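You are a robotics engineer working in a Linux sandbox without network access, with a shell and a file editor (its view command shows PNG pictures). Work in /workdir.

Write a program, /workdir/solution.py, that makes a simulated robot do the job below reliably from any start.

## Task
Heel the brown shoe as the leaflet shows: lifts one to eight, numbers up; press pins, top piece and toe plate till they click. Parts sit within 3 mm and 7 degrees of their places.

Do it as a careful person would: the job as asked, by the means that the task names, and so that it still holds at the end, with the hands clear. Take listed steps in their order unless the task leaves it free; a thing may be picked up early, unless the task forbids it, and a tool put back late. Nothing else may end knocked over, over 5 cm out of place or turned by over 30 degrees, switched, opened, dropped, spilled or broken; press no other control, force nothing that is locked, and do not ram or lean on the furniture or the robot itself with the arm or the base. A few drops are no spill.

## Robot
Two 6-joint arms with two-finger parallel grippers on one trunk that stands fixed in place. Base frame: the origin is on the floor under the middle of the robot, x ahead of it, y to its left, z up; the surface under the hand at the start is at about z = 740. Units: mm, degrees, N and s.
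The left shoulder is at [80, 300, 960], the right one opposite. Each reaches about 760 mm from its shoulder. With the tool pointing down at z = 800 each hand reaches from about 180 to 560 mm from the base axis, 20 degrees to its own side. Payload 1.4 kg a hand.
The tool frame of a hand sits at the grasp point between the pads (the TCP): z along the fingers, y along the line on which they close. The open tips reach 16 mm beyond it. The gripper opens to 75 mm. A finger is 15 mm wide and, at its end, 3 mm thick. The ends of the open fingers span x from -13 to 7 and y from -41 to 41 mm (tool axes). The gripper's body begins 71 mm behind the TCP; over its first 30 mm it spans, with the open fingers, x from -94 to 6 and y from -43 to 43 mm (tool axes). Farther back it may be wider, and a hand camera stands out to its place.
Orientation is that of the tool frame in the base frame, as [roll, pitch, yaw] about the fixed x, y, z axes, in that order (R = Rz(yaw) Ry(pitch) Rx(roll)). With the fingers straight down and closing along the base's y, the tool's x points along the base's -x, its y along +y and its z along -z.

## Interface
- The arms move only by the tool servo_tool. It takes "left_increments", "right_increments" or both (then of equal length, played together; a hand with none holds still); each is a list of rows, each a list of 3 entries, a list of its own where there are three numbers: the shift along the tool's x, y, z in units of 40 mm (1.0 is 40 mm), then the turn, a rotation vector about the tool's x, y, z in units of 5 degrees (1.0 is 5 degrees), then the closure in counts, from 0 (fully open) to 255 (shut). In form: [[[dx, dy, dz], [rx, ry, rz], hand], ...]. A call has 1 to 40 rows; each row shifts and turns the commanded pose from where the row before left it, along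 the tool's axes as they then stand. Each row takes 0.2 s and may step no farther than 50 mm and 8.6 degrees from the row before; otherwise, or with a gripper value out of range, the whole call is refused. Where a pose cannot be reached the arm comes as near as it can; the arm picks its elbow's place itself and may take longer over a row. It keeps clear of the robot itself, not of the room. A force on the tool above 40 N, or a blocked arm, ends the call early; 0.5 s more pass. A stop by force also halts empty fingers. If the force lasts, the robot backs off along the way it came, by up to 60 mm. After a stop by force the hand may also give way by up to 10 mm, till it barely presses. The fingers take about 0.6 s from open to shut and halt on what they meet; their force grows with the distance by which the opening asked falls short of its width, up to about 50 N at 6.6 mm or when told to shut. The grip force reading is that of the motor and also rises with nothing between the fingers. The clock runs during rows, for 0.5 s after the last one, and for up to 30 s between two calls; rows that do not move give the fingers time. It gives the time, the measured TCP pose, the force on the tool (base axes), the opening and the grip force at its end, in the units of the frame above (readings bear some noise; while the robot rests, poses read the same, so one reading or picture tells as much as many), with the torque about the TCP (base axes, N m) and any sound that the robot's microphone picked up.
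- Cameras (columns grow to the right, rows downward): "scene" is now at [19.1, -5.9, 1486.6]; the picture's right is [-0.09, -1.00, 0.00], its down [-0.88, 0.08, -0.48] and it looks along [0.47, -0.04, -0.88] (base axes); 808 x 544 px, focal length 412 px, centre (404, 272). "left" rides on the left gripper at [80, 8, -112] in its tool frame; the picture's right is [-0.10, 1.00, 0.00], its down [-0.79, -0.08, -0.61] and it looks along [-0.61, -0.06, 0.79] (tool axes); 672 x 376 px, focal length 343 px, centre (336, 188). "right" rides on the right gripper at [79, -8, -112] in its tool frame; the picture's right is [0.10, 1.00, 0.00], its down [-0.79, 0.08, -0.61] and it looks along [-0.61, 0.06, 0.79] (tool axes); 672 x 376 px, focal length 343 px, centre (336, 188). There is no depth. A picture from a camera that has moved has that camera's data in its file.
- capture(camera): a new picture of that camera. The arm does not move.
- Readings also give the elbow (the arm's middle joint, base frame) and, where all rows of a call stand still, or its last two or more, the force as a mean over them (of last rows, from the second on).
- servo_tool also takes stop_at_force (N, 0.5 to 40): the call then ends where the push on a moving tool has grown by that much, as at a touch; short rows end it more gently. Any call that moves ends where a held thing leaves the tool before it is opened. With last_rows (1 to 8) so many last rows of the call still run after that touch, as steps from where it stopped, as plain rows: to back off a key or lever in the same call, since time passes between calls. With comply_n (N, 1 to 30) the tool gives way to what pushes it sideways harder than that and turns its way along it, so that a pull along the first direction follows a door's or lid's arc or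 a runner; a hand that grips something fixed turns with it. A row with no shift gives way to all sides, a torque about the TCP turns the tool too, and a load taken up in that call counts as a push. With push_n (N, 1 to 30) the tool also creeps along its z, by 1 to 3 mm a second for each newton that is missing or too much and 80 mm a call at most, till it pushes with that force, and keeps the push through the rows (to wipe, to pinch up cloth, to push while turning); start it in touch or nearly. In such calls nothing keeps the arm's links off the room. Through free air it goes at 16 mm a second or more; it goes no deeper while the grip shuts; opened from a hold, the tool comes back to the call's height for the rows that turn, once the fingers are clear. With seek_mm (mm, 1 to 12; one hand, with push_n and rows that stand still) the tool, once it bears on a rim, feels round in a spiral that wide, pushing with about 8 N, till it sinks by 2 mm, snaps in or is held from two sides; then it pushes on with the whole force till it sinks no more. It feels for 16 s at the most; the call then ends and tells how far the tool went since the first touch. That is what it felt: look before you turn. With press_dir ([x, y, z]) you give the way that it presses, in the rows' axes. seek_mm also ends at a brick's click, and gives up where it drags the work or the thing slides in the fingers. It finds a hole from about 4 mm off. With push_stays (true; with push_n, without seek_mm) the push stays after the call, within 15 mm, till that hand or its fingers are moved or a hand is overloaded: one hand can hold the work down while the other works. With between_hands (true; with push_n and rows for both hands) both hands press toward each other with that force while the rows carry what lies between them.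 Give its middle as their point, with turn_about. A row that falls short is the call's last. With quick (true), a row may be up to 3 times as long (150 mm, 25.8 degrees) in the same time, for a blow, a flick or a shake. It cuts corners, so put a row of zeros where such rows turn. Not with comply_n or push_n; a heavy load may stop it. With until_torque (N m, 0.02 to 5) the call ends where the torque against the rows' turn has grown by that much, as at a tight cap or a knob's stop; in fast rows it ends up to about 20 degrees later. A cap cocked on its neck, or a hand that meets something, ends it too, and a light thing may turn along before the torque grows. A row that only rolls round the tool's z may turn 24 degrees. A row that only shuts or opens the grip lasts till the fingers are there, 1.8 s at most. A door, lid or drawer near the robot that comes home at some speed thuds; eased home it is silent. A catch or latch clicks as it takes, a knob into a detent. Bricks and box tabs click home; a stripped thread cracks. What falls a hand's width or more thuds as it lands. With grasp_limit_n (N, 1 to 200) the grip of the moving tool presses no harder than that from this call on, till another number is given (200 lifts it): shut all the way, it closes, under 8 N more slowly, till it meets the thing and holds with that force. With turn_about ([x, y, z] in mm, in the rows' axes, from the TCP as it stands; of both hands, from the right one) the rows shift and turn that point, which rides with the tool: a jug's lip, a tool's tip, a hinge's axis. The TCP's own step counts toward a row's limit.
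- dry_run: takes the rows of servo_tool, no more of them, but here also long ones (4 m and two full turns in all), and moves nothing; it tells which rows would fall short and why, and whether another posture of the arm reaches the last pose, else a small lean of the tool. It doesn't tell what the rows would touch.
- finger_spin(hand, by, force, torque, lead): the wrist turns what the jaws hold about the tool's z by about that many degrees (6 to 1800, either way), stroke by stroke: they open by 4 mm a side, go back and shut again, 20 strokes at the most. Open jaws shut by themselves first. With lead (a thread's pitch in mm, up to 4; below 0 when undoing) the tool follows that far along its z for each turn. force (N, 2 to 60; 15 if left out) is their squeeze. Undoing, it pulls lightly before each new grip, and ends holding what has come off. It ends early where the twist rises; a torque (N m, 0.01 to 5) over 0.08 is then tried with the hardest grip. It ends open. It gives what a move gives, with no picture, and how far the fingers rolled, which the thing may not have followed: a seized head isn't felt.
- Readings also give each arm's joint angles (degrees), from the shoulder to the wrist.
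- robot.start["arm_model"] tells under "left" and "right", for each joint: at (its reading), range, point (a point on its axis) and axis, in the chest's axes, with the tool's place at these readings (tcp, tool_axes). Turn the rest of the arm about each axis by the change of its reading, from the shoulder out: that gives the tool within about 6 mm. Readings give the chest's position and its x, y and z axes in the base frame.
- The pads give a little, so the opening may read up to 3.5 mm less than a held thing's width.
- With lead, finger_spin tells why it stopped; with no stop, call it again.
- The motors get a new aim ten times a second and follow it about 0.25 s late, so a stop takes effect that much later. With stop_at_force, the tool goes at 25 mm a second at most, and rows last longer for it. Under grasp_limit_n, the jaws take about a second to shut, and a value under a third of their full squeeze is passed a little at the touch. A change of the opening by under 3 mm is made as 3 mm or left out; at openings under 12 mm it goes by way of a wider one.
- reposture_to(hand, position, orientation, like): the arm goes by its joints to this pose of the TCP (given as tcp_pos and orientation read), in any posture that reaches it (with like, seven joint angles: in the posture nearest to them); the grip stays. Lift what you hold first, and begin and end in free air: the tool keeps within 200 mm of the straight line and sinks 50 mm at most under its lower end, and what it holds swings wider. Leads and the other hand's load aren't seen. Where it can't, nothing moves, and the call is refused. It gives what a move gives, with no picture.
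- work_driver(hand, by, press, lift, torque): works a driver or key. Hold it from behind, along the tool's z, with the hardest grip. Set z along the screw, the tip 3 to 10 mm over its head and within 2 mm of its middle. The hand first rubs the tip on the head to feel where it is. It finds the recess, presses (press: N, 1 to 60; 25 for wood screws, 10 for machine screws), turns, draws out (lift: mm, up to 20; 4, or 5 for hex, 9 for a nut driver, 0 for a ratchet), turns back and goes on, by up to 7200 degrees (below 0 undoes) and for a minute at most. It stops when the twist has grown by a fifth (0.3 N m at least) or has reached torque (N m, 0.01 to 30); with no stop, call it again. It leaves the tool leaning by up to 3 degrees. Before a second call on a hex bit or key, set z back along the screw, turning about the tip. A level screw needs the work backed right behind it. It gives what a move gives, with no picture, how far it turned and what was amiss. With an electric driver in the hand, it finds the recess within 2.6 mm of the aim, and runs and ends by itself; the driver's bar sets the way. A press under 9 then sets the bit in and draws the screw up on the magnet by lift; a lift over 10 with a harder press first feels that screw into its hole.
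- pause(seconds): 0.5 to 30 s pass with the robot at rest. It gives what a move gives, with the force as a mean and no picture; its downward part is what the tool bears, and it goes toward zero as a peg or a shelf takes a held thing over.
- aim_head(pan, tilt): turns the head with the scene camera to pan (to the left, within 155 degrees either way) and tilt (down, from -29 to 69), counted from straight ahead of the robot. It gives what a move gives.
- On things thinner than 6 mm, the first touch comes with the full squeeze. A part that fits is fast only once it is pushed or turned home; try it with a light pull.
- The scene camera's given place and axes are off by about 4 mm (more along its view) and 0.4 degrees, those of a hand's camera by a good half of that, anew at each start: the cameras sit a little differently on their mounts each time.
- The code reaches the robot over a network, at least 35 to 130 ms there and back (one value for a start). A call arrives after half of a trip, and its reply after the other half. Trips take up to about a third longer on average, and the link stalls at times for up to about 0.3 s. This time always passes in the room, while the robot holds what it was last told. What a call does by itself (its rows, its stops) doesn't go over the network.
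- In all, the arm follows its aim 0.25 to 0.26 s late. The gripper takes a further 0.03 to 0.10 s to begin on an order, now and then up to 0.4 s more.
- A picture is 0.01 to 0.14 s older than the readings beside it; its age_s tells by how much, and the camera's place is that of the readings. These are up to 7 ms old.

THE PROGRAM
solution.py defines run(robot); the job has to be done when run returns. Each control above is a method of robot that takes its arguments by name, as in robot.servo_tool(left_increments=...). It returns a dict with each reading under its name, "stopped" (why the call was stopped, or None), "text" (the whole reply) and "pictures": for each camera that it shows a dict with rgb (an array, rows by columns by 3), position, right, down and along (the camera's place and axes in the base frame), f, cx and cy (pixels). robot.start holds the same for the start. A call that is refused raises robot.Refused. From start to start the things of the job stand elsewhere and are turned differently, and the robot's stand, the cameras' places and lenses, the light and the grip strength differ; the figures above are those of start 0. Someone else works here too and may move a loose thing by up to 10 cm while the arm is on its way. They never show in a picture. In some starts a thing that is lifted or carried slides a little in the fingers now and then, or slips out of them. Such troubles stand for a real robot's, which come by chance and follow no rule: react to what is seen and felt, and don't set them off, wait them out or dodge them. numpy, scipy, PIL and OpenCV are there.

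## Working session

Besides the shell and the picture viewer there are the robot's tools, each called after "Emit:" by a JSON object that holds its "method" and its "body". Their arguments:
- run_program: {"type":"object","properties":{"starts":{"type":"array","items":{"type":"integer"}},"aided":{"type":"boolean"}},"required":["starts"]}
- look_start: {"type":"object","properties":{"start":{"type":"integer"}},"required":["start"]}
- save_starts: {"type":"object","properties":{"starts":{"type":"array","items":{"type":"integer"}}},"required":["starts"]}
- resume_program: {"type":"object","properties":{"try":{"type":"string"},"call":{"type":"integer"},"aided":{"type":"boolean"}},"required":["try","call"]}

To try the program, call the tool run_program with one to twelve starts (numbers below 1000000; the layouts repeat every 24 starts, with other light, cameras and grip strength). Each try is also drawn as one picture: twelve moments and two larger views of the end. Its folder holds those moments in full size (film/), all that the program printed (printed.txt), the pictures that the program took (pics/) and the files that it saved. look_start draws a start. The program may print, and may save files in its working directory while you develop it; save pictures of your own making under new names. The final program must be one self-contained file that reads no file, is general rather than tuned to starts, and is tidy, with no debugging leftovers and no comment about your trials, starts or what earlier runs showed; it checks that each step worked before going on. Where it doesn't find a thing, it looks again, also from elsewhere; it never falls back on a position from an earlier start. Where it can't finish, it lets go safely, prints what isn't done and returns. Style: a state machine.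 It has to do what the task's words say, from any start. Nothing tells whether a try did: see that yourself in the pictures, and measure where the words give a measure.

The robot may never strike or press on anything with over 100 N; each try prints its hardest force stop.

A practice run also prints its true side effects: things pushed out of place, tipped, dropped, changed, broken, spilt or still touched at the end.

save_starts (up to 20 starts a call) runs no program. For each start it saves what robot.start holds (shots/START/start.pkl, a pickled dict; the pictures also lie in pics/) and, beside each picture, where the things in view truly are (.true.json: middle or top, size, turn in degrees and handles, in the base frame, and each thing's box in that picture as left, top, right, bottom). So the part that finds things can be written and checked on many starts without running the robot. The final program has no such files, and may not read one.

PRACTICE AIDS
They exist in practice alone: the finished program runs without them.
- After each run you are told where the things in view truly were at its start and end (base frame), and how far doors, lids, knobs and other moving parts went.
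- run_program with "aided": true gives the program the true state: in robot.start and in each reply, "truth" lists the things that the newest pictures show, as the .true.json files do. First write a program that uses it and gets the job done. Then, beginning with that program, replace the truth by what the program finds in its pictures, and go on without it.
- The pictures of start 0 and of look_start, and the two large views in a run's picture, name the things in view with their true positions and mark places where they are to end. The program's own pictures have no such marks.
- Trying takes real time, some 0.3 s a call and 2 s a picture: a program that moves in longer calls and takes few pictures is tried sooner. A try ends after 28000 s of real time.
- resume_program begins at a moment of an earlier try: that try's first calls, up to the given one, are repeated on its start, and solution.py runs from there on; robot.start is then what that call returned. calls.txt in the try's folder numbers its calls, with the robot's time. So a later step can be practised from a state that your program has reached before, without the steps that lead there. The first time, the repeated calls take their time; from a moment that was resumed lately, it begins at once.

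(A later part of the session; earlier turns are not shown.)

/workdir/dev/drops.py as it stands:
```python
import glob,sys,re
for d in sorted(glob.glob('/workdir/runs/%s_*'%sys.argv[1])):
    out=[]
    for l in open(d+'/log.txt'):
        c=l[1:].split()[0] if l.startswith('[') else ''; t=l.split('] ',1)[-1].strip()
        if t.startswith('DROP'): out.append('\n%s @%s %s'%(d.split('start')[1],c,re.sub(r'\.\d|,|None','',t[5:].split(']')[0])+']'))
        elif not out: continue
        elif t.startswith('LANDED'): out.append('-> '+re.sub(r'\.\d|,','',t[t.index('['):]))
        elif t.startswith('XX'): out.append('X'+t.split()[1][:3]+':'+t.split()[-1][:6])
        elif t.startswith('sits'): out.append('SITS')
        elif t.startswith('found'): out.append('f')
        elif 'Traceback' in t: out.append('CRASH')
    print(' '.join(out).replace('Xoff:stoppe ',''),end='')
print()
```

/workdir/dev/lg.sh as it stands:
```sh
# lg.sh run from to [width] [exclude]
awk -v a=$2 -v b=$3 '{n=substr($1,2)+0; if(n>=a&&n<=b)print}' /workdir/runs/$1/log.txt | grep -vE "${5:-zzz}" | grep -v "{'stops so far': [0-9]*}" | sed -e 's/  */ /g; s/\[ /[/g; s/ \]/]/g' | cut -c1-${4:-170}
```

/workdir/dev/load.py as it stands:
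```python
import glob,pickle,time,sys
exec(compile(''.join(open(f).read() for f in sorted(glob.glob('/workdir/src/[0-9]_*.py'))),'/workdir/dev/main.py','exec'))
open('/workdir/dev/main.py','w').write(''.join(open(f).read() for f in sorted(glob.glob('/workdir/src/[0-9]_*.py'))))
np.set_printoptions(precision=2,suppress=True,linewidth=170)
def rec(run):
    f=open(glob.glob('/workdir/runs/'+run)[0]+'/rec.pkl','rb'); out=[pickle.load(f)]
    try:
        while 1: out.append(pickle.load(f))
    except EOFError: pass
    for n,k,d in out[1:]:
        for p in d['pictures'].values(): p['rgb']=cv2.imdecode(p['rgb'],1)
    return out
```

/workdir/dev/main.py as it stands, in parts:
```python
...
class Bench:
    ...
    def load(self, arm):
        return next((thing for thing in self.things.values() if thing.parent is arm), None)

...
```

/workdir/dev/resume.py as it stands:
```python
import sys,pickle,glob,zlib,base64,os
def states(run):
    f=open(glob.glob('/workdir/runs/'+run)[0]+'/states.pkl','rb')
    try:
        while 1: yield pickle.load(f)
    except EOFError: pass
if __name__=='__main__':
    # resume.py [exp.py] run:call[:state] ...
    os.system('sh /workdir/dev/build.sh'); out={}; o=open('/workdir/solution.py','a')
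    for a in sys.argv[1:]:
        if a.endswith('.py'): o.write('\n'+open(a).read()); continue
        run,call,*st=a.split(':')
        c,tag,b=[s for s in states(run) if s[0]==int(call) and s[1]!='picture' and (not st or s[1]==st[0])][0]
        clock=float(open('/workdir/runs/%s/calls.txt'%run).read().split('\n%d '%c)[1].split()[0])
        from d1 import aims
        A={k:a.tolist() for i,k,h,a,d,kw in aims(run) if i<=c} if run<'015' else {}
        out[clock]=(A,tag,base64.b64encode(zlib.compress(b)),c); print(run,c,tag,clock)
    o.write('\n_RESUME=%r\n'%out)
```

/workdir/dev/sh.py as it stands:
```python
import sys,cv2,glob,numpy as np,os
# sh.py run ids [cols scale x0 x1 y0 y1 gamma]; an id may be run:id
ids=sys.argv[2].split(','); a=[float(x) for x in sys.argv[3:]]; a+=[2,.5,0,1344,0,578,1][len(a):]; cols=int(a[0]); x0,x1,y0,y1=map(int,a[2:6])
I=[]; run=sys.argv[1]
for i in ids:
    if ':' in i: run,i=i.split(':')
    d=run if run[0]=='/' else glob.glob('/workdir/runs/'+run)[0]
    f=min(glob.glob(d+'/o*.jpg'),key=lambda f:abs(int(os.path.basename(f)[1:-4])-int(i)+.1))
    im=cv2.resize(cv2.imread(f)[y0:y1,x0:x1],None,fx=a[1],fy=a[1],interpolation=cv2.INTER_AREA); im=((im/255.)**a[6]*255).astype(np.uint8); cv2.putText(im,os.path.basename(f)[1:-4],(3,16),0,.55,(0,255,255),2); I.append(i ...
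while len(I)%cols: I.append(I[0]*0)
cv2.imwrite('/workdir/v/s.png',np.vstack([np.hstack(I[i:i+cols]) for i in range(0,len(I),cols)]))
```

```bash
cd /workdir; sh dev/lg.sh 032_start33 450 475 230; python dev/sh.py 032_start33 457,461,463,465,467 3 0.5
```

```text
[451 735] look l shoe:0.98/0.44[-1.3 0.3 0.5 -0.1 0.1 -0.2] ~L8:0.71/0.17 top piece:0.90/1.00[-0. 0.8 0.8 -0.2 -0.1 1.1]
[451 735] est-true lift 8[5.9 7.5 0.1] top piece[4.5 6.8 -0.1] true [([500.0, 118.0, 913.0], -89.0, 0)]
[451 735] sits top piece [-0.04 0.65 0.63 -0.15 -0.11 1.08]
[452 735] look l shoe:0.98/0.45[-0.1 0.1 0.2 -0. 0.1 -0.] ~L8:0.88/0.17 top piece:0.92/1.00[0.1 0.1 0.1 -0. -0.1 0.]
[452 735] est-true lift 8[5. 8.2 -0.1] top piece[4.4 6.9 -0.] true [([500.0, 118.0, 913.0], -89.0, 0)]
[452 735] tops [0. 0. 0. -0.]
[452 735] == REACH toe plate 
[452 735] plan toe plate right tilt 22 yaw 2 z 762.3 to shoe [40. 25. 124. 12. 105. 34.] [26. 39. 64. 56. 101. 22.]
[455 744] settle [0, 1, 2, 3, 4, 5] [40. 21. 123. 18. 105. 34.] dq [0.66 -0.74 0.34 0.41 -0.41 0.45] dp [-4.8 3.19 2.42]
[457 745] look r block:0.80/1.00 ~toe plate:0.31/1.00[1.6 -0.4 -0. 0.2 -0. -0.3]
[457 745] est-true lift 8[5. 8.2 -0.1] top piece[4.4 6.9 -0.] toe plate[4.3 10. 2.6] true [([346.0, -100.0, 758.0], -83.0, 39)]
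[457 745] follow toe plate False ['0.34/1.00 [1.8 -1.1 -0.6 0.1 -0. -1.3]', '0.46/1.00 [-6.6 -7.4 -1.8 -0.2 -0. 4.2]']
[457 745] XX reach toe plate the toe plate is not where it was expected
[457 745] == RECOVER toe plate the toe plate is not where it was expected
[459 747] swing 12.0 missing -0.9 [3.2 4.1 -0.9]
[461 749] look r shoe:0.98/0.46[-0.6 -1.3 0.3 0.1 -0.2 -0.3] block:0.82/0.86 top piece:0.79/0.54
[461 749] est-true lift 8[5. 7.9 -0.1] top piece[4.5 6.5 -0.5] true []
[463 752] look r block:0.87/0.94
[463 752] est-true lift 8[5.1 7.9 -0.1] top piece[4.6 6.5 -0.5] true []
[465 755] look r block:0.90/0.90
[465 755] est-true lift 8[5.1 7.9 -0.1] top piece[4.6 6.5 -0.5] true []
[467 758] look r block:0.87/1.00
[467 758] est-true lift 8[5.1 7.9 -0.1] top piece[4.7 6.5 -0.5] true []
[467 758] found toe plate [428.2 -435.64 750.52] -150.2 lean 46 
[467 758] == REACH toe plate 
[467 758] plan toe plate right tilt 21 yaw -60 z 750.5 to block [-30. 62. 67. 64. 77. 25.] [45. 41. 96. 36. 68. -77.]
[469 767] !! servo_tool {'stopped': 'stopped in row 9 (right hand): the arm was blocked (forearm on something outside); the commanded pose is now the measured one', 'the right forearm leant on something, up to 21 N': ''}
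[469 767] XX reach toe plate the arm was stopped
[469 767] == RECOVER toe plate the arm was stopped
[472 771] swing 12.0 missing -0.6 [-69.66 -151.77 19.81] [2. -0.8 -1.1]
[472 771] == REACH toe plate 
[472 771] plan toe plate right tilt 24 yaw -60 z 750.5 to block [-31. 66. 62. 69. 75. 24.] [46. 41. 95. 37. 71. -76.]
[474 777] !! servo_tool {'stopped': 'stopped in row 3 (right hand): the arm was blocked (forearm on something outside); the commanded pose is now the measured one', 'the right forearm leant on something, up to 35 N': ''}
[474 777] XX reach toe plate the arm was stopped
[474 777] == RECOVER toe plate the arm was stopped
```

View /workdir/v/s.png

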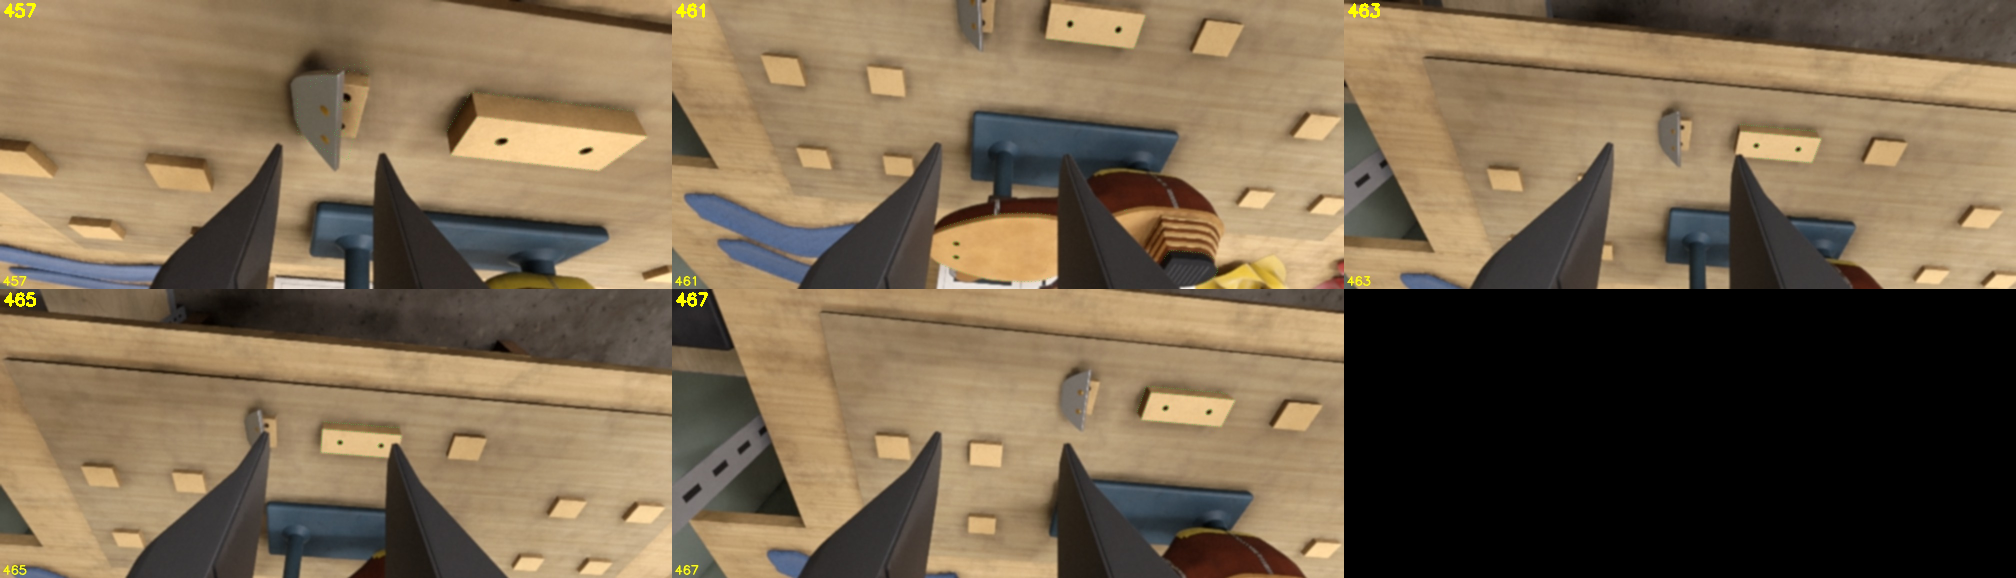

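```bash
cd /workdir; cat > dev/hist.py <<'E'
import pickle,sys
import numpy as np
# hist.py RUN name : when did the true pose change
f=open('/workdir/runs/%s/rec.pkl'%sys.argv[1],'rb'); s=pickle.load(f); last=None; i=0; lasti=0
while True:
    try: name,kw,d=pickle.load(f)
    except EOFError: break
    i+=1
    for t in d.get('truth') or []:
        if sys.argv[2] in t['name']:
            cur=(tuple(t['centre']),t['yaw'],t['tilt'])
            if cur!=last: print(lasti,'->',i,cur)
            last=cur; lasti=i
E
python dev/hist.py 032_start33 "toe plate"; python dev/hist.py 032_start26 "toe plate" | head -5; python dev/hist.py 032_start44 "toe plate" | head -5; grep -n "plan" runs/032_start33/log.txt | cut -c1-150
```

```text
0 -> 1 ((344.0, -97.0, 757.0), -90.0, 0)
296 -> 297 ((347.0, -97.0, 767.0), -90.0, 31)
298 -> 299 ((349.0, -98.0, 770.0), -88.0, 42)
299 -> 300 ((349.0, -99.0, 770.0), -88.0, 41)
300 -> 301 ((346.0, -100.0, 758.0), -81.0, 39)
307 -> 308 ((346.0, -100.0, 758.0), -82.0, 39)
428 -> 429 ((346.0, -100.0, 758.0), -83.0, 39)
0 -> 1 ((394.0, -97.0, 757.0), -90.0, 0)
473 -> 474 ((395.0, -97.0, 757.0), -90.0, 0)
491 -> 492 ((396.0, -97.0, 757.0), -90.0, 0)
506 -> 507 ((395.0, -96.0, 757.0), -94.0, 0)
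0 -> 1 ((394.0, -147.0, 757.0), -90.0, 0)
364 -> 365 ((393.0, -147.0, 757.0), -93.0, 0)
30:[16 26] plan pin 1 left tilt 22 yaw -42 z 748.9 to shoe [ 42.  26. 116.  15.  88.   2.] [23. 36. 73. 49. 89.  2.]
73:[45 64] plan pin 2 left tilt 22 yaw -47 z 749.1 to shoe [ 47.  32. 107.  18.  88.   2.] [21. 34. 76. 47. 89.  2.]
118:[74 104] plan lift 1 left tilt 22 yaw 1 z 762.1 to shoe [-14.  49.  83.  26.  83. -11.] [22. 36. 79. 44. 97. 22.]
152:[95 137] plan lift 2 right tilt 28 yaw 1 z 761.0 to block [ 21.  27. 125.   1. 102.  17.] [ 48.  32. 113.   6.  86. -13.]
175:[110 167] plan lift 2 left tilt 16 yaw 60 z 769.1 to shoe [ 45.  41.  95.  48. 103. 108.] [21. 42. 67. 56. 94. 22.]
213:[135 207] plan lift 3 left tilt 22 yaw 1 z 763.0 to shoe [ -1.  27. 123.   7.  88.   2.] [22. 36. 77. 46. 96. 23.]
247:[158 243] plan lift 4 right tilt 13 yaw 1 z 761.1 to block [ 3. 54. 73. 39. 92. -0.] [ 49.  45.  87.  51. 104. 107.]
269:[175 276] plan lift 4 left tilt 22 yaw -60 z 769.0 to shoe [ 44.  32. 113.  13.  82. -13.] [22. 36. 76. 47. 96. 23.]
305:[200 318] plan lift 5 left tilt 22 yaw 1 z 761.9 to shoe [-0. 47. 88. 23. 88.  2.] [22. 36. 75. 48. 97. 23.]
341:[226 364] plan lift 6 left tilt 22 yaw 0 z 762.6 to shoe [-17.  29. 119.  10.  82. -14.] [23. 36. 74. 50. 97. 23.]
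364:[242 391] plan lift 6 left tilt 15 yaw -0 z 758.1 to shoe [ -8.  39. 103.  24.  92.  -7.] [22. 39. 68. 55. 96. 23.]
376:[249 402] plan lift 6 left tilt 25 yaw 14 z 754.7 to shoe [-16.  41. 103.  11.  87.  -1.] [23. 33. 79. 44. 98. 23.]
410:[271 435] plan lift 7 right tilt 10 yaw 1 z 761.4 to block [  2.  34. 109.  26.  92.  -1.] [ 47.  44.  89.  49. 102. 105.]
434:[290 472] plan lift 7 right tilt 24 yaw -221 z 755.9 to block [ 52.  49.  95.  39. 116. -88.] [ 63.  65.  61.  69. 114. -57.]
456:[309 512] plan lift 7 left tilt 22 yaw -59 z 769.1 to shoe [ 44.  32. 113.  13.  82. -13.] [23. 36. 73. 51. 97. 23.]
493:[335 553] plan lift 8 right tilt 10 yaw 1 z 760.6 to block [14. 60. 60. 49. 94. 11.] [ 47.  44.  89.  49. 102. 105.]
516:[352 586] plan lift 8 right tilt 12 yaw -1 z 762.2 to block [15. 57. 66. 45. 97. 13.] [ 48.  45.  87.  51. 105. 106.]
538:[366 618] plan lift 8 left tilt 22 yaw -60 z 769.1 to shoe [ 44.  32. 113.  13.  82. -13.] [23. 36. 71. 52. 97. 24.]
570:[387 650] plan top piece left tilt 22 yaw 0 z 767.0 to shoe [ 33.  21. 131.   9. 100.  33.] [23. 36. 69. 54. 97. 24.]
594:[404 675] plan top piece left tilt 18 yaw 1 z 766.6 to shoe [ 31.  23. 128.  13.  98.  33.] [23. 39. 64. 59. 96. 24.]
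668:[452 735] plan toe plate right tilt 22 yaw 2 z 762.3 to shoe [ 40.  25. 124.  12. 105.  34.] [ 26.  39.  64.  56. 101.  22.]
686:[467 758] plan toe plate right tilt 21 yaw -60 z 750.5 to block [-30.  62.  67.  64.  77.  25.] [ 45.  41.  96.  36.  68. -77.]
692:[472 771] plan toe plate right tilt 24 yaw -60 z 750.5 to block [-31.  66.  62.  69.  75.  24.] [ 46.  41.  95.  37.  71. -76.]
698:[476 779] plan toe plate right tilt 18 yaw -60 z 750.5 to block [-30.  59.  72.  60.  78.  26.] [ 43.  41.  97.  35.  65. -78.]
706:[480 788] plan toe plate right tilt 16 yaw -60 z 750.5 to block [-29.  56.  77.  55.  79.  27.] [ 42.  41.  98.  34.  62. -79.]
715:[484 796] plan toe plate right tilt 13 yaw -60 z 750.5 to block [-29.  53.  82.  51.  81.  28.] [ 41.  41.  98.  33.  59. -80.]
```

```bash
cd /workdir; sh dev/lg.sh 032_start33 288 303 200; python dev/sh.py 032_start33 290,294,296,303 2 0.7; sh dev/lg.sh 032_start44 355 368 200 est-true;  sh dev/lg.sh 032_start26 500 510 200 est-true
```

```text
[288 468] LANDED lift 7 [402.0, -63.0, 751.0] -131.0 0
[288 468] look l shoe:0.99/0.69[1. -0.7 1.2 -0.1 0.1 0.1] L6:0.98/0.56
[288 468] est-true lift 6[4.4 8.7 -1.] true []
[290 472] look l block:0.98/1.00 top piece:0.98/1.00 toe plate:0.98/0.97 ~shoe:1.00/0.07[-0.6 0.5 -0.3 0. -0. -0.1]
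[290 472] est-true lift 6[4.8 8.6 -1.1] true []
[290 472] found lift 7 [403.24 -58.61 755.94] 48.7 lean 2 
[290 472] == REACH lift 7 
[290 472] plan lift 7 right tilt 24 yaw -221 z 755.9 to block [52. 49. 95. 39. 116. -88.] [63. 65. 61. 69. 114. -57.]
[294 490] settle [0, 1, 2, 3, 4, 5] [52. 45. 93. 43. 117. -88.] dq [-0.05 -0.63 -1.14 0.63 0.38 0.07] dp [4.88 4.31 9.]
[296 491] look r L7:0.99/1.00[3.1 -0.2 -0.8 -0.8 -0.2 0.5] ~toe plate:0.94/0.24 ~block:0.93/0.27
[296 491] est-true lift 6[4.8 8.5 -1.1] lift 7[5.1 7.2 1.] true [([402.0, -63.0, 751.0], -131.0, 0)]
[297 493] settle [2, 3, 4, 5] [52. 47. 95. 39. 116. -89.] dq [0.03 0.17 -0.26 0.2 0.16 0.07] dp [0.35 0.2 0.06]
[298 493] look r L7:0.97/1.00[-0.2 -0.1 -0.1 -0.3 0.3 0.] ~toe plate:0.17/0.24 ~block:0.88/0.10
[298 493] est-true lift 6[4.8 8.5 -1.1] lift 7[5.1 7.2 1.] true [([402.0, -63.0, 751.0], -131.0, 0)]
[298 493] lined up [0.15 0.05 0.07 0.05 -0.81 0.13] 7.3
[300 496] swing -11.9 missing 2.8 [6.4 -2.26 3.07] [-2.2 -2.1 4.7]
[301 498] grip 53.3 [8.64 -2.24 2.69]
[301 498] opening 53.3
[301 498] == OFFER lift 7 
[302 504] settle [0, 1, 2, 3, 4, 5] [63. 62. 60. 72. 115. -57.] dq [-0.08 0.16 -0.12 -0.21 -0.02 0.02] dp [0.8 0.39 -1.07]
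[303 504] look r block:1.00/0.33 L7:0.98/1.00[0.2 -0.6 -1.1 0.3 1. -1.2]
[303 504] est-true lift 6[4.8 8.6 -1.1] lift 7[4.5 6. 0.6] true [([347.0, 12.0, 784.0], -151.0, 2)]
[356 600] LANDED lift 7 [452.0, -108.0, 751.0] -132.0 0
[356 600] look r shoe:1.00/0.72[1.2 -0.4 1.1 -0.3 -0. 0.] L6:0.98/0.60
[358 603] look r block:0.92/1.00 top piece:0.98/1.00 toe plate:1.00/1.00 ~shoe:1.00/0.06[-0.5 0.2 -0.1 0. -0. -0.1]
[358 603] found lift 7 [461.45 -102.64 755.3] 48.0 lean 2 
[358 603] == REACH lift 7 
[358 603] plan lift 7 right tilt 28 yaw -222 z 755.3 to block [41. 52. 92. 38. 119. -96.] [52. 64. 64. 68. 118. -63.]
[361 619] settle [0, 1, 2, 3, 4, 5] [41. 48. 91. 42. 119. -96.] dq [-0.04 -0.25 -0.3 0.17 0.01 0.05] dp [1.61 1. 2.87]
[362 619] look r L7:1.00/1.00[1.7 1.1 -2.4 -0.6 0. 0.7] ~toe plate:1.00/0.34 ~block:0.93/0.28
[363 622] settle [2, 3, 4, 5] [41. 50. 92. 38. 118. -97.] dq [0.05 0.01 0.02 -0.11 -0.07 -0.23] dp [0.02 0.77 -0.26]
[364 622] look r L7:0.96/1.00[0.5 0.5 -0.4 -0.4 0.3 0.1] ~toe plate:1.00/0.38 ~block:0.90/0.18
[364 622] lined up [-0.15 0.02 -0.08 0.32 -1.47 -0.07] 7.1
[366 624] swing -11.7 missing 3.1 [4.43 -1.6 3.98] [-4.3 -4.1 6.3]
[367 626] grip 53.2 [8.01 -1.59 3.77]
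[367 626] opening 53.2
[367 626] == OFFER lift 7 
[368 633] settle [0, 1, 2, 3, 4, 5] [52. 61. 63. 71. 118. -64.] dq [-0.09 -0.03 -0.06 -0.24 -0.05 -0.11] dp [1.06 0.51 -0.04]
[500 873] look r block:0.96/1.00 L7:0.96/0.86[-0.4 0.6 0.3 -0.1 0.1 0.] top piece:0.84/1.00 toe plate:0.90/0.58
[501 875] settle [2, 3, 4, 5] [31. 35. 114. -6. 82. -9.] dq [0.06 0.33 -0.13 -0.07 -0.08 0.05] dp [-0.33 0.71 -1.72]
[502 875] look r block:0.96/0.99 L7:0.99/0.83[-0.1 0.3 -0. -0.1 -0. -0.] top piece:0.86/1.00 ~toe plate:0.70/0.87
[502 875] lined up [-0.66 0.19 0.45 0.21 0.32 -0.18] 5.3
[505 879] swing -9.9 missing 2.4 [4.43 -0.28 -0.25] [-3.7 -2.3 7.9]
[506 881] grip 53.4 [4.7 -1.13 0.04]
[506 881] opening 53.4
[506 881] == OFFER lift 7 
[507 885] settle [0, 1, 2, 3, 4, 5] [41. 31. 111. 3. 80. -12.] dq [-0.1 0.06 0.05 -0.04 0.07 0.01] dp [0.41 -0.94 -0.7]
[508 885] look r ~top piece:1.00/0.44 block:0.81/0.67 L7:0.86/1.00[0.3 3.9 -1.5 -1. 0.6 1.8]
[509 888] settle [2, 3, 4, 5] [41. 34. 110. 1. 79. -11.] dq [0.06 0.07 0.48 0. 0.05 0.] dp [-2.78 -2. -3.07]
[510 890] settle [3, 4, 5] [41. 34. 110. -0. 79. -11.] dq [-0.02 -0.05 -0.09 0.25 0.01 -0.02] dp [-0.01 -0.35 0.33]
```

View /workdir/v/s.png

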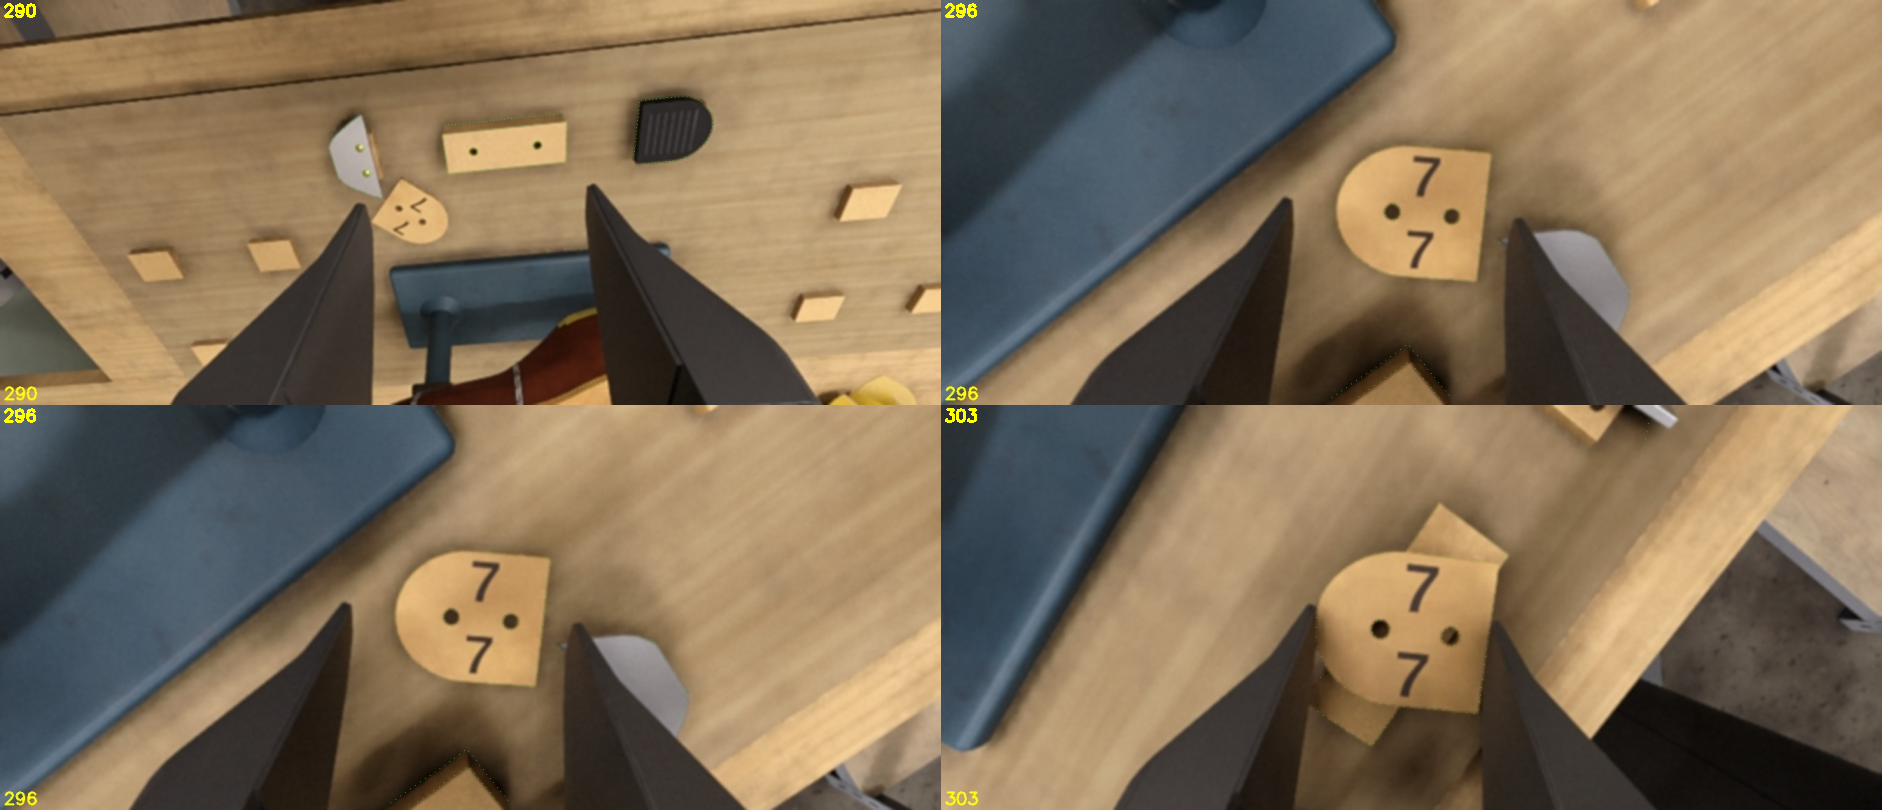

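```bash
cd /workdir; python - <<'E'
import json,glob
import numpy as np
for s in range(0,24,2):
    fs=glob.glob('shots/%d/pics/*scene.true.json'%s)
    if not fs: continue
    t=json.load(open(fs[0])); t=t if isinstance(t,list) else t.get('things',t)
    d={x['name']:x for x in t}
    b=[v for k,v in d.items() if 'board' in k][0]; sh=[v for k,v in d.items() if 'shoe' in k][0]
    L=[v['centre'] for k,v in d.items() if 'lift' in k]
    print(s,b['centre'],b['size'],b['yaw'],sh['name'],np.array(sh['centre'])-b['centre'],sh['yaw'],(np.array(L)-b['centre']).min(0),(np.array(L)-b['centre']).max(0))
E
cat dev/j5.py; cat dev/j3.py; cat dev/j6.py
```

```text
0 [455.0, -45.0, 752.0] [800.0, 330.0, 25.0] -90.0 brown lasted shoe [ 45. -30.  76.] -90.0 [ -30. -348.    8.] [ 85. 350.   8.]
2 [505.0, 55.0, 752.0] [800.0, 330.0, 25.0] -90.0 brown lasted shoe [ 45. -30.  76.] -90.0 [ -30. -348.    8.] [ 85. 350.   8.]
4 [505.0, -45.0, 752.0] [800.0, 330.0, 25.0] -90.0 brown lasted shoe [ 45. -30.  76.] -90.0 [ -30. -348.    8.] [ 85. 350.   8.]
6 [455.0, 55.0, 752.0] [800.0, 330.0, 25.0] -90.0 brown lasted shoe [ 45. -30.  76.] -90.0 [ -30. -348.    8.] [ 85. 350.   8.]
8 [405.0, 55.0, 752.0] [800.0, 330.0, 25.0] -90.0 brown lasted shoe [ 45. -30.  76.] -90.0 [ -30. -348.    8.] [ 85. 350.   8.]
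10 [455.0, -95.0, 752.0] [800.0, 330.0, 25.0] -90.0 brown lasted shoe [ 45. -30.  76.] -90.0 [ -30. -348.    8.] [ 85. 350.   8.]
12 [455.0, 5.0, 752.0] [800.0, 330.0, 25.0] -90.0 brown lasted shoe [ 45. -30.  76.] -90.0 [ -30. -348.    8.] [ 85. 350.   8.]
14 [455.0, -45.0, 752.0] [800.0, 330.0, 25.0] -90.0 brown lasted shoe [ 45. -30.  76.] -90.0 [ -30. -348.    8.] [ 85. 350.   8.]
16 [505.0, 55.0, 752.0] [800.0, 330.0, 25.0] -90.0 brown lasted shoe [ 45. -30.  76.] -90.0 [ -30. -348.    8.] [ 85. 350.   8.]
18 [405.0, 55.0, 752.0] [800.0, 330.0, 25.0] -90.0 brown lasted shoe [ 45. -30.  76.] -90.0 [ -30. -348.    8.] [ 85. 350.   8.]
20 [505.0, 5.0, 752.0] [800.0, 330.0, 25.0] -90.0 brown lasted shoe [ 45. -30.  76.] -90.0 [ -30. -348.    8.] [ 85. 350.   8.]
22 [455.0, -95.0, 752.0] [800.0, 330.0, 25.0] -90.0 brown lasted shoe [ 45. -30.  76.] -90.0 [ -30. -348.    8.] [ 85. 350.   8.]
from off import *
cases=pickle.load(open('/tmp/lost.pkl','rb')); done=set()
for run,c,_,side,name,shot,w,b in cases:
    k=(run[1:3]+':'+run[-2:],name,w['tilt'],tuple(w['centre']))
    if k in done or (w['tilt']==0 and 755<w['centre'][2]<900): continue
    b,=pickle.loads(b); arm=b.arms[side=='right']; b.arms[1].other,b.arms[0].other=b.arms
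    for t in b.things.values(): t.face_down=False
    p=b.things[name]
    if w['tilt']==180:
        p.put(b.world.room,shift(*w['centre'])@spin(z=w['yaw'])@shift(*-p.shape.middle+2*UP),np.ones(6)); p.face_down=True
    else:
        q=carry(inverse(arm.camera.frame),w['centre']); x,y=(q[:2]/q[2]*shot['f']+(shot['cx'],shot['cy'])).astype(int)
        if not(q[2]>0 and 20<x<650 and 35<y<260): continue
        b.study(arm,Picture(shot))
    if not p.parent: continue
    done.add(k); out=[]; t0=time.time()
    try:
        for leg in range(2):
            pl=make_plan(b,p,[],not leg); T=p.frame@pl.grasp; G=pl.base.frame@pl.seat.frame@pl.grasp
            out.append('%s %s>%s %s'%(pl.arm.name[0],pl.arm.angles_for(T).round().astype(int),pl.base.name,pl.arm.angles_for(G).round().astype(int)))
            if pl.base is b.shoe: break
            p.put(b.world.room,pl.base.frame@pl.seat.frame,np.ones(6))
    except Setback as e:
        out.append(str(e)+' shoe %s n %s'%(b.shoe.frame[:2,3].round(),p.frame[:3,2].round(2))); room=b.room_for(b.bulk(opening_for(p)))
        for a in b.arms:
            best={}
            for g,t,s in grasps(a,p,p.frame):
                T=p.frame@g; gap=room(T); cf=min(a.comfort(a.angles_for(raised(T,r))) for r in (0,40)); y=round(heading(T[:3,1])-90)
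                best[y]=max(best.get(y,(-1e9,)),(min(gap-4,cf-5),t,gap,cf))
            out+=['\n   %s yaw %d %s'%(a.name[0],y,np.round(v)) for y,v in best.items() if v[0]>-40]
    if 'reach' in ''.join(out) or p.face_down: print(*k,w['yaw'],'|',' ; '.join(out),'%.0fs'%(time.time()-t0),flush=True)
print(b.arms[0].chain.limits.T)
from off import *
cases=pickle.load(open('/tmp/lost.pkl','rb'))
n={};out={}
for run,c,_,side,name,shot,w,b in cases:
    if sys.argv[1].isdigit() and len(sys.argv[1])==1:
        if int(run[-2:])%2!=int(sys.argv[1]): continue
    elif run[-2:] not in sys.argv[1:]: continue
    b,=pickle.loads(b); arm=b.arms[side=='right']
    for t in b.things.values(): t.face_down=False
    p=carry(inverse(arm.camera.frame),w['centre']); x,y=(p[:2]/p[2]*shot['f']+(shot['cx'],shot['cy'])).astype(int)
    vis=p[2]>0 and 20<x<650 and 15<y<260
    k=(run[1:3]+':'+run[-2:],name,w['tilt'],w['centre'][2]); n[k,vis]=n.get((k,vis),0)+1
    if n[k,vis]>(3 if vis else 1): continue
    t0=time.time(); pic=Picture(shot); b.study(arm,pic); p=b.things[name]
    s='%s-%.0fs'%(c if vis else 'nv',time.time()-t0)
    if p.parent:
        m=b.world.match(arm,pic,p); e=carry(p.frame,p.shape.middle-UP*p.shape.thickness/2)-w['centre']
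        s='%d:%s l%.0f s%.2f%s'%(c,e.round().astype(int),lean_of(p.frame),m.share if m else 0,' DOWN'*p.face_down)
    out.setdefault(k,[]).append(s)
for k,v in out.items(): print(*k,'|',' ; '.join(v))
from off import *
run=sys.argv[1]
for c,tag,data in states(run):
    if tag=='reach' and str(c) in sys.argv[2:]:
        job=unpickle(data); b,p=job.bench,job.part
        print(c,p.name,p.frame[:3,3],'n',p.frame[:3,2],'shoe',b.shoe.frame[:2,3],'block',b.block.frame[:3,3]); room=b.room_for(b.bulk(opening_for(p)))
        for a in b.arms:
            best={}
            for g,t,s in grasps(a,p,p.frame):
                T=p.frame@g; gap=room(T); cf=min(a.comfort(a.angles_for(raised(T,r))) for r in (0,40)); y=round(heading(T[:3,1])-90)
                best[y]=max(best.get(y,(-1e9,)),(min(gap-4,cf-5),t,gap,cf))
            for y,v in best.items(): print('   ',a.name[0],y,np.round(v))
```

```bash
cd /workdir; cat dev/off.py dev/j1.py dev/ed.py; python dev/drops.py 032 | cut -c1-170
```

```text
"""offline: jobs and pictures of a run"""
import sys,io; sys.path.insert(0,'/workdir/dev')
import load
from load import *
from resume import states
class _Seat(Seat):
    def __new__(c,*a): return Seat(*a[:3])
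def unpickle(data):
    class U(pickle.Unpickler):
        def persistent_load(s,i): return None if i=='robot' else i if isinstance(i,tuple) else _Seat if i=='Seat' else getattr(load,i)
    job=U(io.BytesIO(data)).load()
    for t in job.bench.things.values():
        if t.name not in PINS: t.shape=SHAPES[t.name]
    return job
def pictures(run,want=lambda st,name:True):
    """call, state, job, arm, picture (job as before the picture)"""
    f=open('/workdir/runs/'+run+'/rec.pkl','rb'); R=[pickle.load(f)]
    try:
        while 1: R.append(pickle.load(f))
    except EOFError: pass
    st=None; c0=None
    for c,tag,b in states(run):
        if c0 is None: c0=c
        if tag!='picture': st=tag; continue
        job=unpickle(b)
        if not want(st,job.part.name if job.part else '') or c-c0>=len(R): continue
        n,kw,d=R[c-c0]; shot=dict(d['pictures'][kw['camera']]); shot['rgb']=cv2.imdecode(shot['rgb'],1); job.truth=d.get('truth'); job.shot=shot
        yield c,st,job,job.bench.arms[kw['camera']=='right'],Picture(shot)
from off import *
W='x one two three four five six seven eight'.split()
cases=[]
for d in sorted(glob.glob('/workdir/runs/027_*'))+['025_start52','025_start56','025_start60']+sys.argv[1:]:
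    run=d.split('/')[-1]; n={}
    for c,st,job,arm,pic in pictures(run,lambda st,n:st=='locate'):
        p=job.part
        if p.last_seen is None or p.parent: continue
        key='number '+W[int(p.name[-1])] if p.name in LIFTS else p.name
        w=[w for w in job.truth or [] if key in w['name']]
        k=(p.name,job.setbacks); n[k]=n.get(k,0)+1
        if w or n[k]<3: cases.append((run,c,pickle.dumps(job.bench.world),arm.name,p.name,job.shot,w[0] if w else None,pickle.dumps((job.bench,))))
pickle.dump(cases,open('/tmp/lost.pkl','wb')); print(len(cases),sum(c[6] is not None for c in cases))
ims=[]
for run,c,_,_,name,shot,w,_ in cases:
    if w and w['tilt']>5:
        x0,y0,x1,y1=w['box']; x,y=int((x0+x1)/2),int((y0+y1)/2)
        im=np.pad(shot['rgb'],((70,70),(70,70),(0,0)))[y:y+140,x:x+140,::-1].copy(); cv2.putText(im,'%s:%d t%d'%(run[-2:],c,w['tilt']),(2,12),0,.4,(0,255,255),1); ims.append(im)
while len(ims)%11: ims.append(ims[0]*0)
cv2.imwrite('/workdir/v/s.png',np.vstack([np.hstack(ims[i:i+11]) for i in range(0,len(ims),11)]))
import glob
def ed(n,*pairs):
    f=glob.glob(f'/workdir/src/{n}_*.py')[0] if isinstance(n,int) else '/workdir/'+n; s=open(f).read()
    for a,b in zip(pairs[::2],pairs[1::2]):
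        if isinstance(a,tuple):
            i=s.index(a[0]); j=s.index(a[1],i+1) if a[1] else len(s); s=s[:i]+b+s[j:]
        else:
            assert a in s,('missing',a); s=s.replace(a,b)
    open(f,'w').write(s)

26 @253 lift 5 3 30 [593 256 864] -> [583 294 760] -90 0 f SITS 
26 @295 lift 6 14 27 [543 123 976] -> [440 113 760] -92 159 f Xgra:expect f Xrea:expect f f SITS 
26 @452 lift 7 11 26 [399 20 864] -> [444 -57 751] -45 0 f Xrea:place SITS 
26 @557 lift 8 21 35 [398 26 861] -> [412 29 767] -30 29 Xloc:seen
27 @283 lift 7 11 28 [411 -21 932] -> [444 -72 758] -137 16 f Xrea:reach f Xrea:reach f Xrea:reach f Xrea:reach f Xrea:reach
29 @238 lift 5 3 27 [594 243 863] -> [584 245 760] -90 0 f SITS 
29 @277 lift 6 8 27 [559 162 966] -> [565 219 758] -90 15 f SITS 
29 @322 lift 7 9 28 [450 -115 877] -> [474 -195 756] -116 10 f SITS 
29 @388 lift 8 10 36 [588 -241 1006] -> [594 -239 760] -90 0 f SITS 
29 @445 top piece 7 22 [486 46 974] -> [422 63 759] -99 16 f SITS 
29 @503 toe plate 8 22 [531 -136 970] f Xrea:reach -> [483 -124 758] -81 15 f Xrea:place Xrec:stoppe SITS SITS
30 @253 lift 6 16 27 [493 121 948] -> [501 122 897] -91 0 f SITS 
30 @281 lift 7 15 25 [338 19 796] -> [343 8 767] -31 0 f SITS 
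30 @333 lift 8 14 35 [470 -54 980] -> [523 -137 751] 113 180 f Xrea:reach f Xrea:reach f Xrea:reach f Xrea:reach f Xrea:reach
31 @206 lift 4 22 35 [389 -31 818] -> [418 -23 764] -151 25 Xloc:seen
32 @188 lift 4 25 35 [294 11 794] -> [295 14 767] -150 0 f SITS 
32 @234 lift 5 5 28 [500 246 895] -> [502 294 760] -90 0 f SITS 
32 @273 lift 6 15 27 [443 123 964] -> [338 119 760] -110 159 f Xrea:place f SITS 
32 @405 lift 7 19 28 [294 9 797] -> [296 12 767] -151 0 f SITS 
32 @444 lift 8 26 37 [298 12 808] -> [299 14 767] -150 0 f SITS 
32 @491 top piece 4 24 [319 113 907] -> [297 131 762] -89 0 f Xpus:click f SITS 
32 @643 toe plate 3 21 [319 -77 910] -> [310 -96 759] -82 21 f SITS SITS
33 @210 lift 5 18 28 [496 119 947] -> [500 122 892] -90 0 f SITS 
33 @234 lift 6 5 27 [488 301 893] -> [458 363 757] -91 8 f Xrea:expect f SITS 
33 @281 lift 7 10 31 [365 0 960] -> [402 -63 751] -131 0 f SITS 
33 @344 lift 8 3 35 [535 -187 836] -> [533 -191 760] -90 0 f SITS 
33 @396 top piece 3 25 [357 116 883] -> [342 131 762] -90 0 f SITS Xrea:expect f Xrea:stoppe Xrea:stoppe Xrea:stoppe Xrea:stoppe Xrea:stoppe
34 @219 lift 6 5 29 [502 152 898] -> [476 208 751] -90 0 f SITS 
34 @259 lift 7 15 31 [529 -102 983] -> [617 -189 751] -144 0 Xloc:seen
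38 @164 lift 4 4 33 [571 -306 864] -> [553 -366 758] -90 14 f SITS 
38 @203 lift 5 6 30 [542 103 952] -> [553 132 751] -91 0 f SITS 
38 @240 lift 6 2 27 [444 278 824] -> [419 298 760] -90 0 f SITS 
38 @290 lift 7 23 32 [492 22 949] -> [497 20 913] -91 30 f SITS 
38 @332 lift 8 18 31 [494 20 970] -> [564 -34 760] -96 158 Xloc:seen
42 @116 lift 2 14 25 [297 7 805] -> [293 5 767] -30 0 f SITS 
42 @167 lift 3 4 28 [419 247 893] -> [391 287 760] -90 18 f SITS 
42 @207 lift 4 18 33 [306 18 879] -> [312 37 767] -31 23 f SITS 
42 @265 lift 5 10 28 [454 142 1026] -> [493 187 751] -16 180 f f Xgra:expect f SITS 
42 @406 lift 6 15 27 [450 120 969] -> [448 120 912] -81 23 f SITS Xche:expect f SITS SITS Xche:expect f SITS 
42 @510 lift 7 10 26 [335 -63 846] -> [375 -114 751] -56 0 f SITS 
42 @575 lift 8 16 32 [498 17 977] -> [498 -21 765] -117 180 Xloc:seen
44 @188 lift 4 17 33 [422 -29 919] -> [405 8 766] 137 21 f SITS 
44 @273 lift 5 5 30 [592 171 928] -> [599 214 758] -90 13 f SITS 
44 @315 lift 6 14 27 [544 70 982] -> [550 72 897] -90 0 f Xrea:expect f SITS 
44 @350 lift 7 9 27 [432 -58 915] -> [452 -108 751] -132 0 f SITS 
44 @413 lift 8 17 35 [443 -42 940] -> [458 -74 751] -132 0 f Xrea:reach f Xrea:reach f Xrea:reach f Xrea:reach f Xrea:reach
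46 @109 lift 2 6 30 [439 -332 946] -> [444 -332 759] -90 16 f SITS 
46 @171 lift 3 15 25 [491 -29 939] -> [569 -27 759] -100 17 Xloc:seen
```

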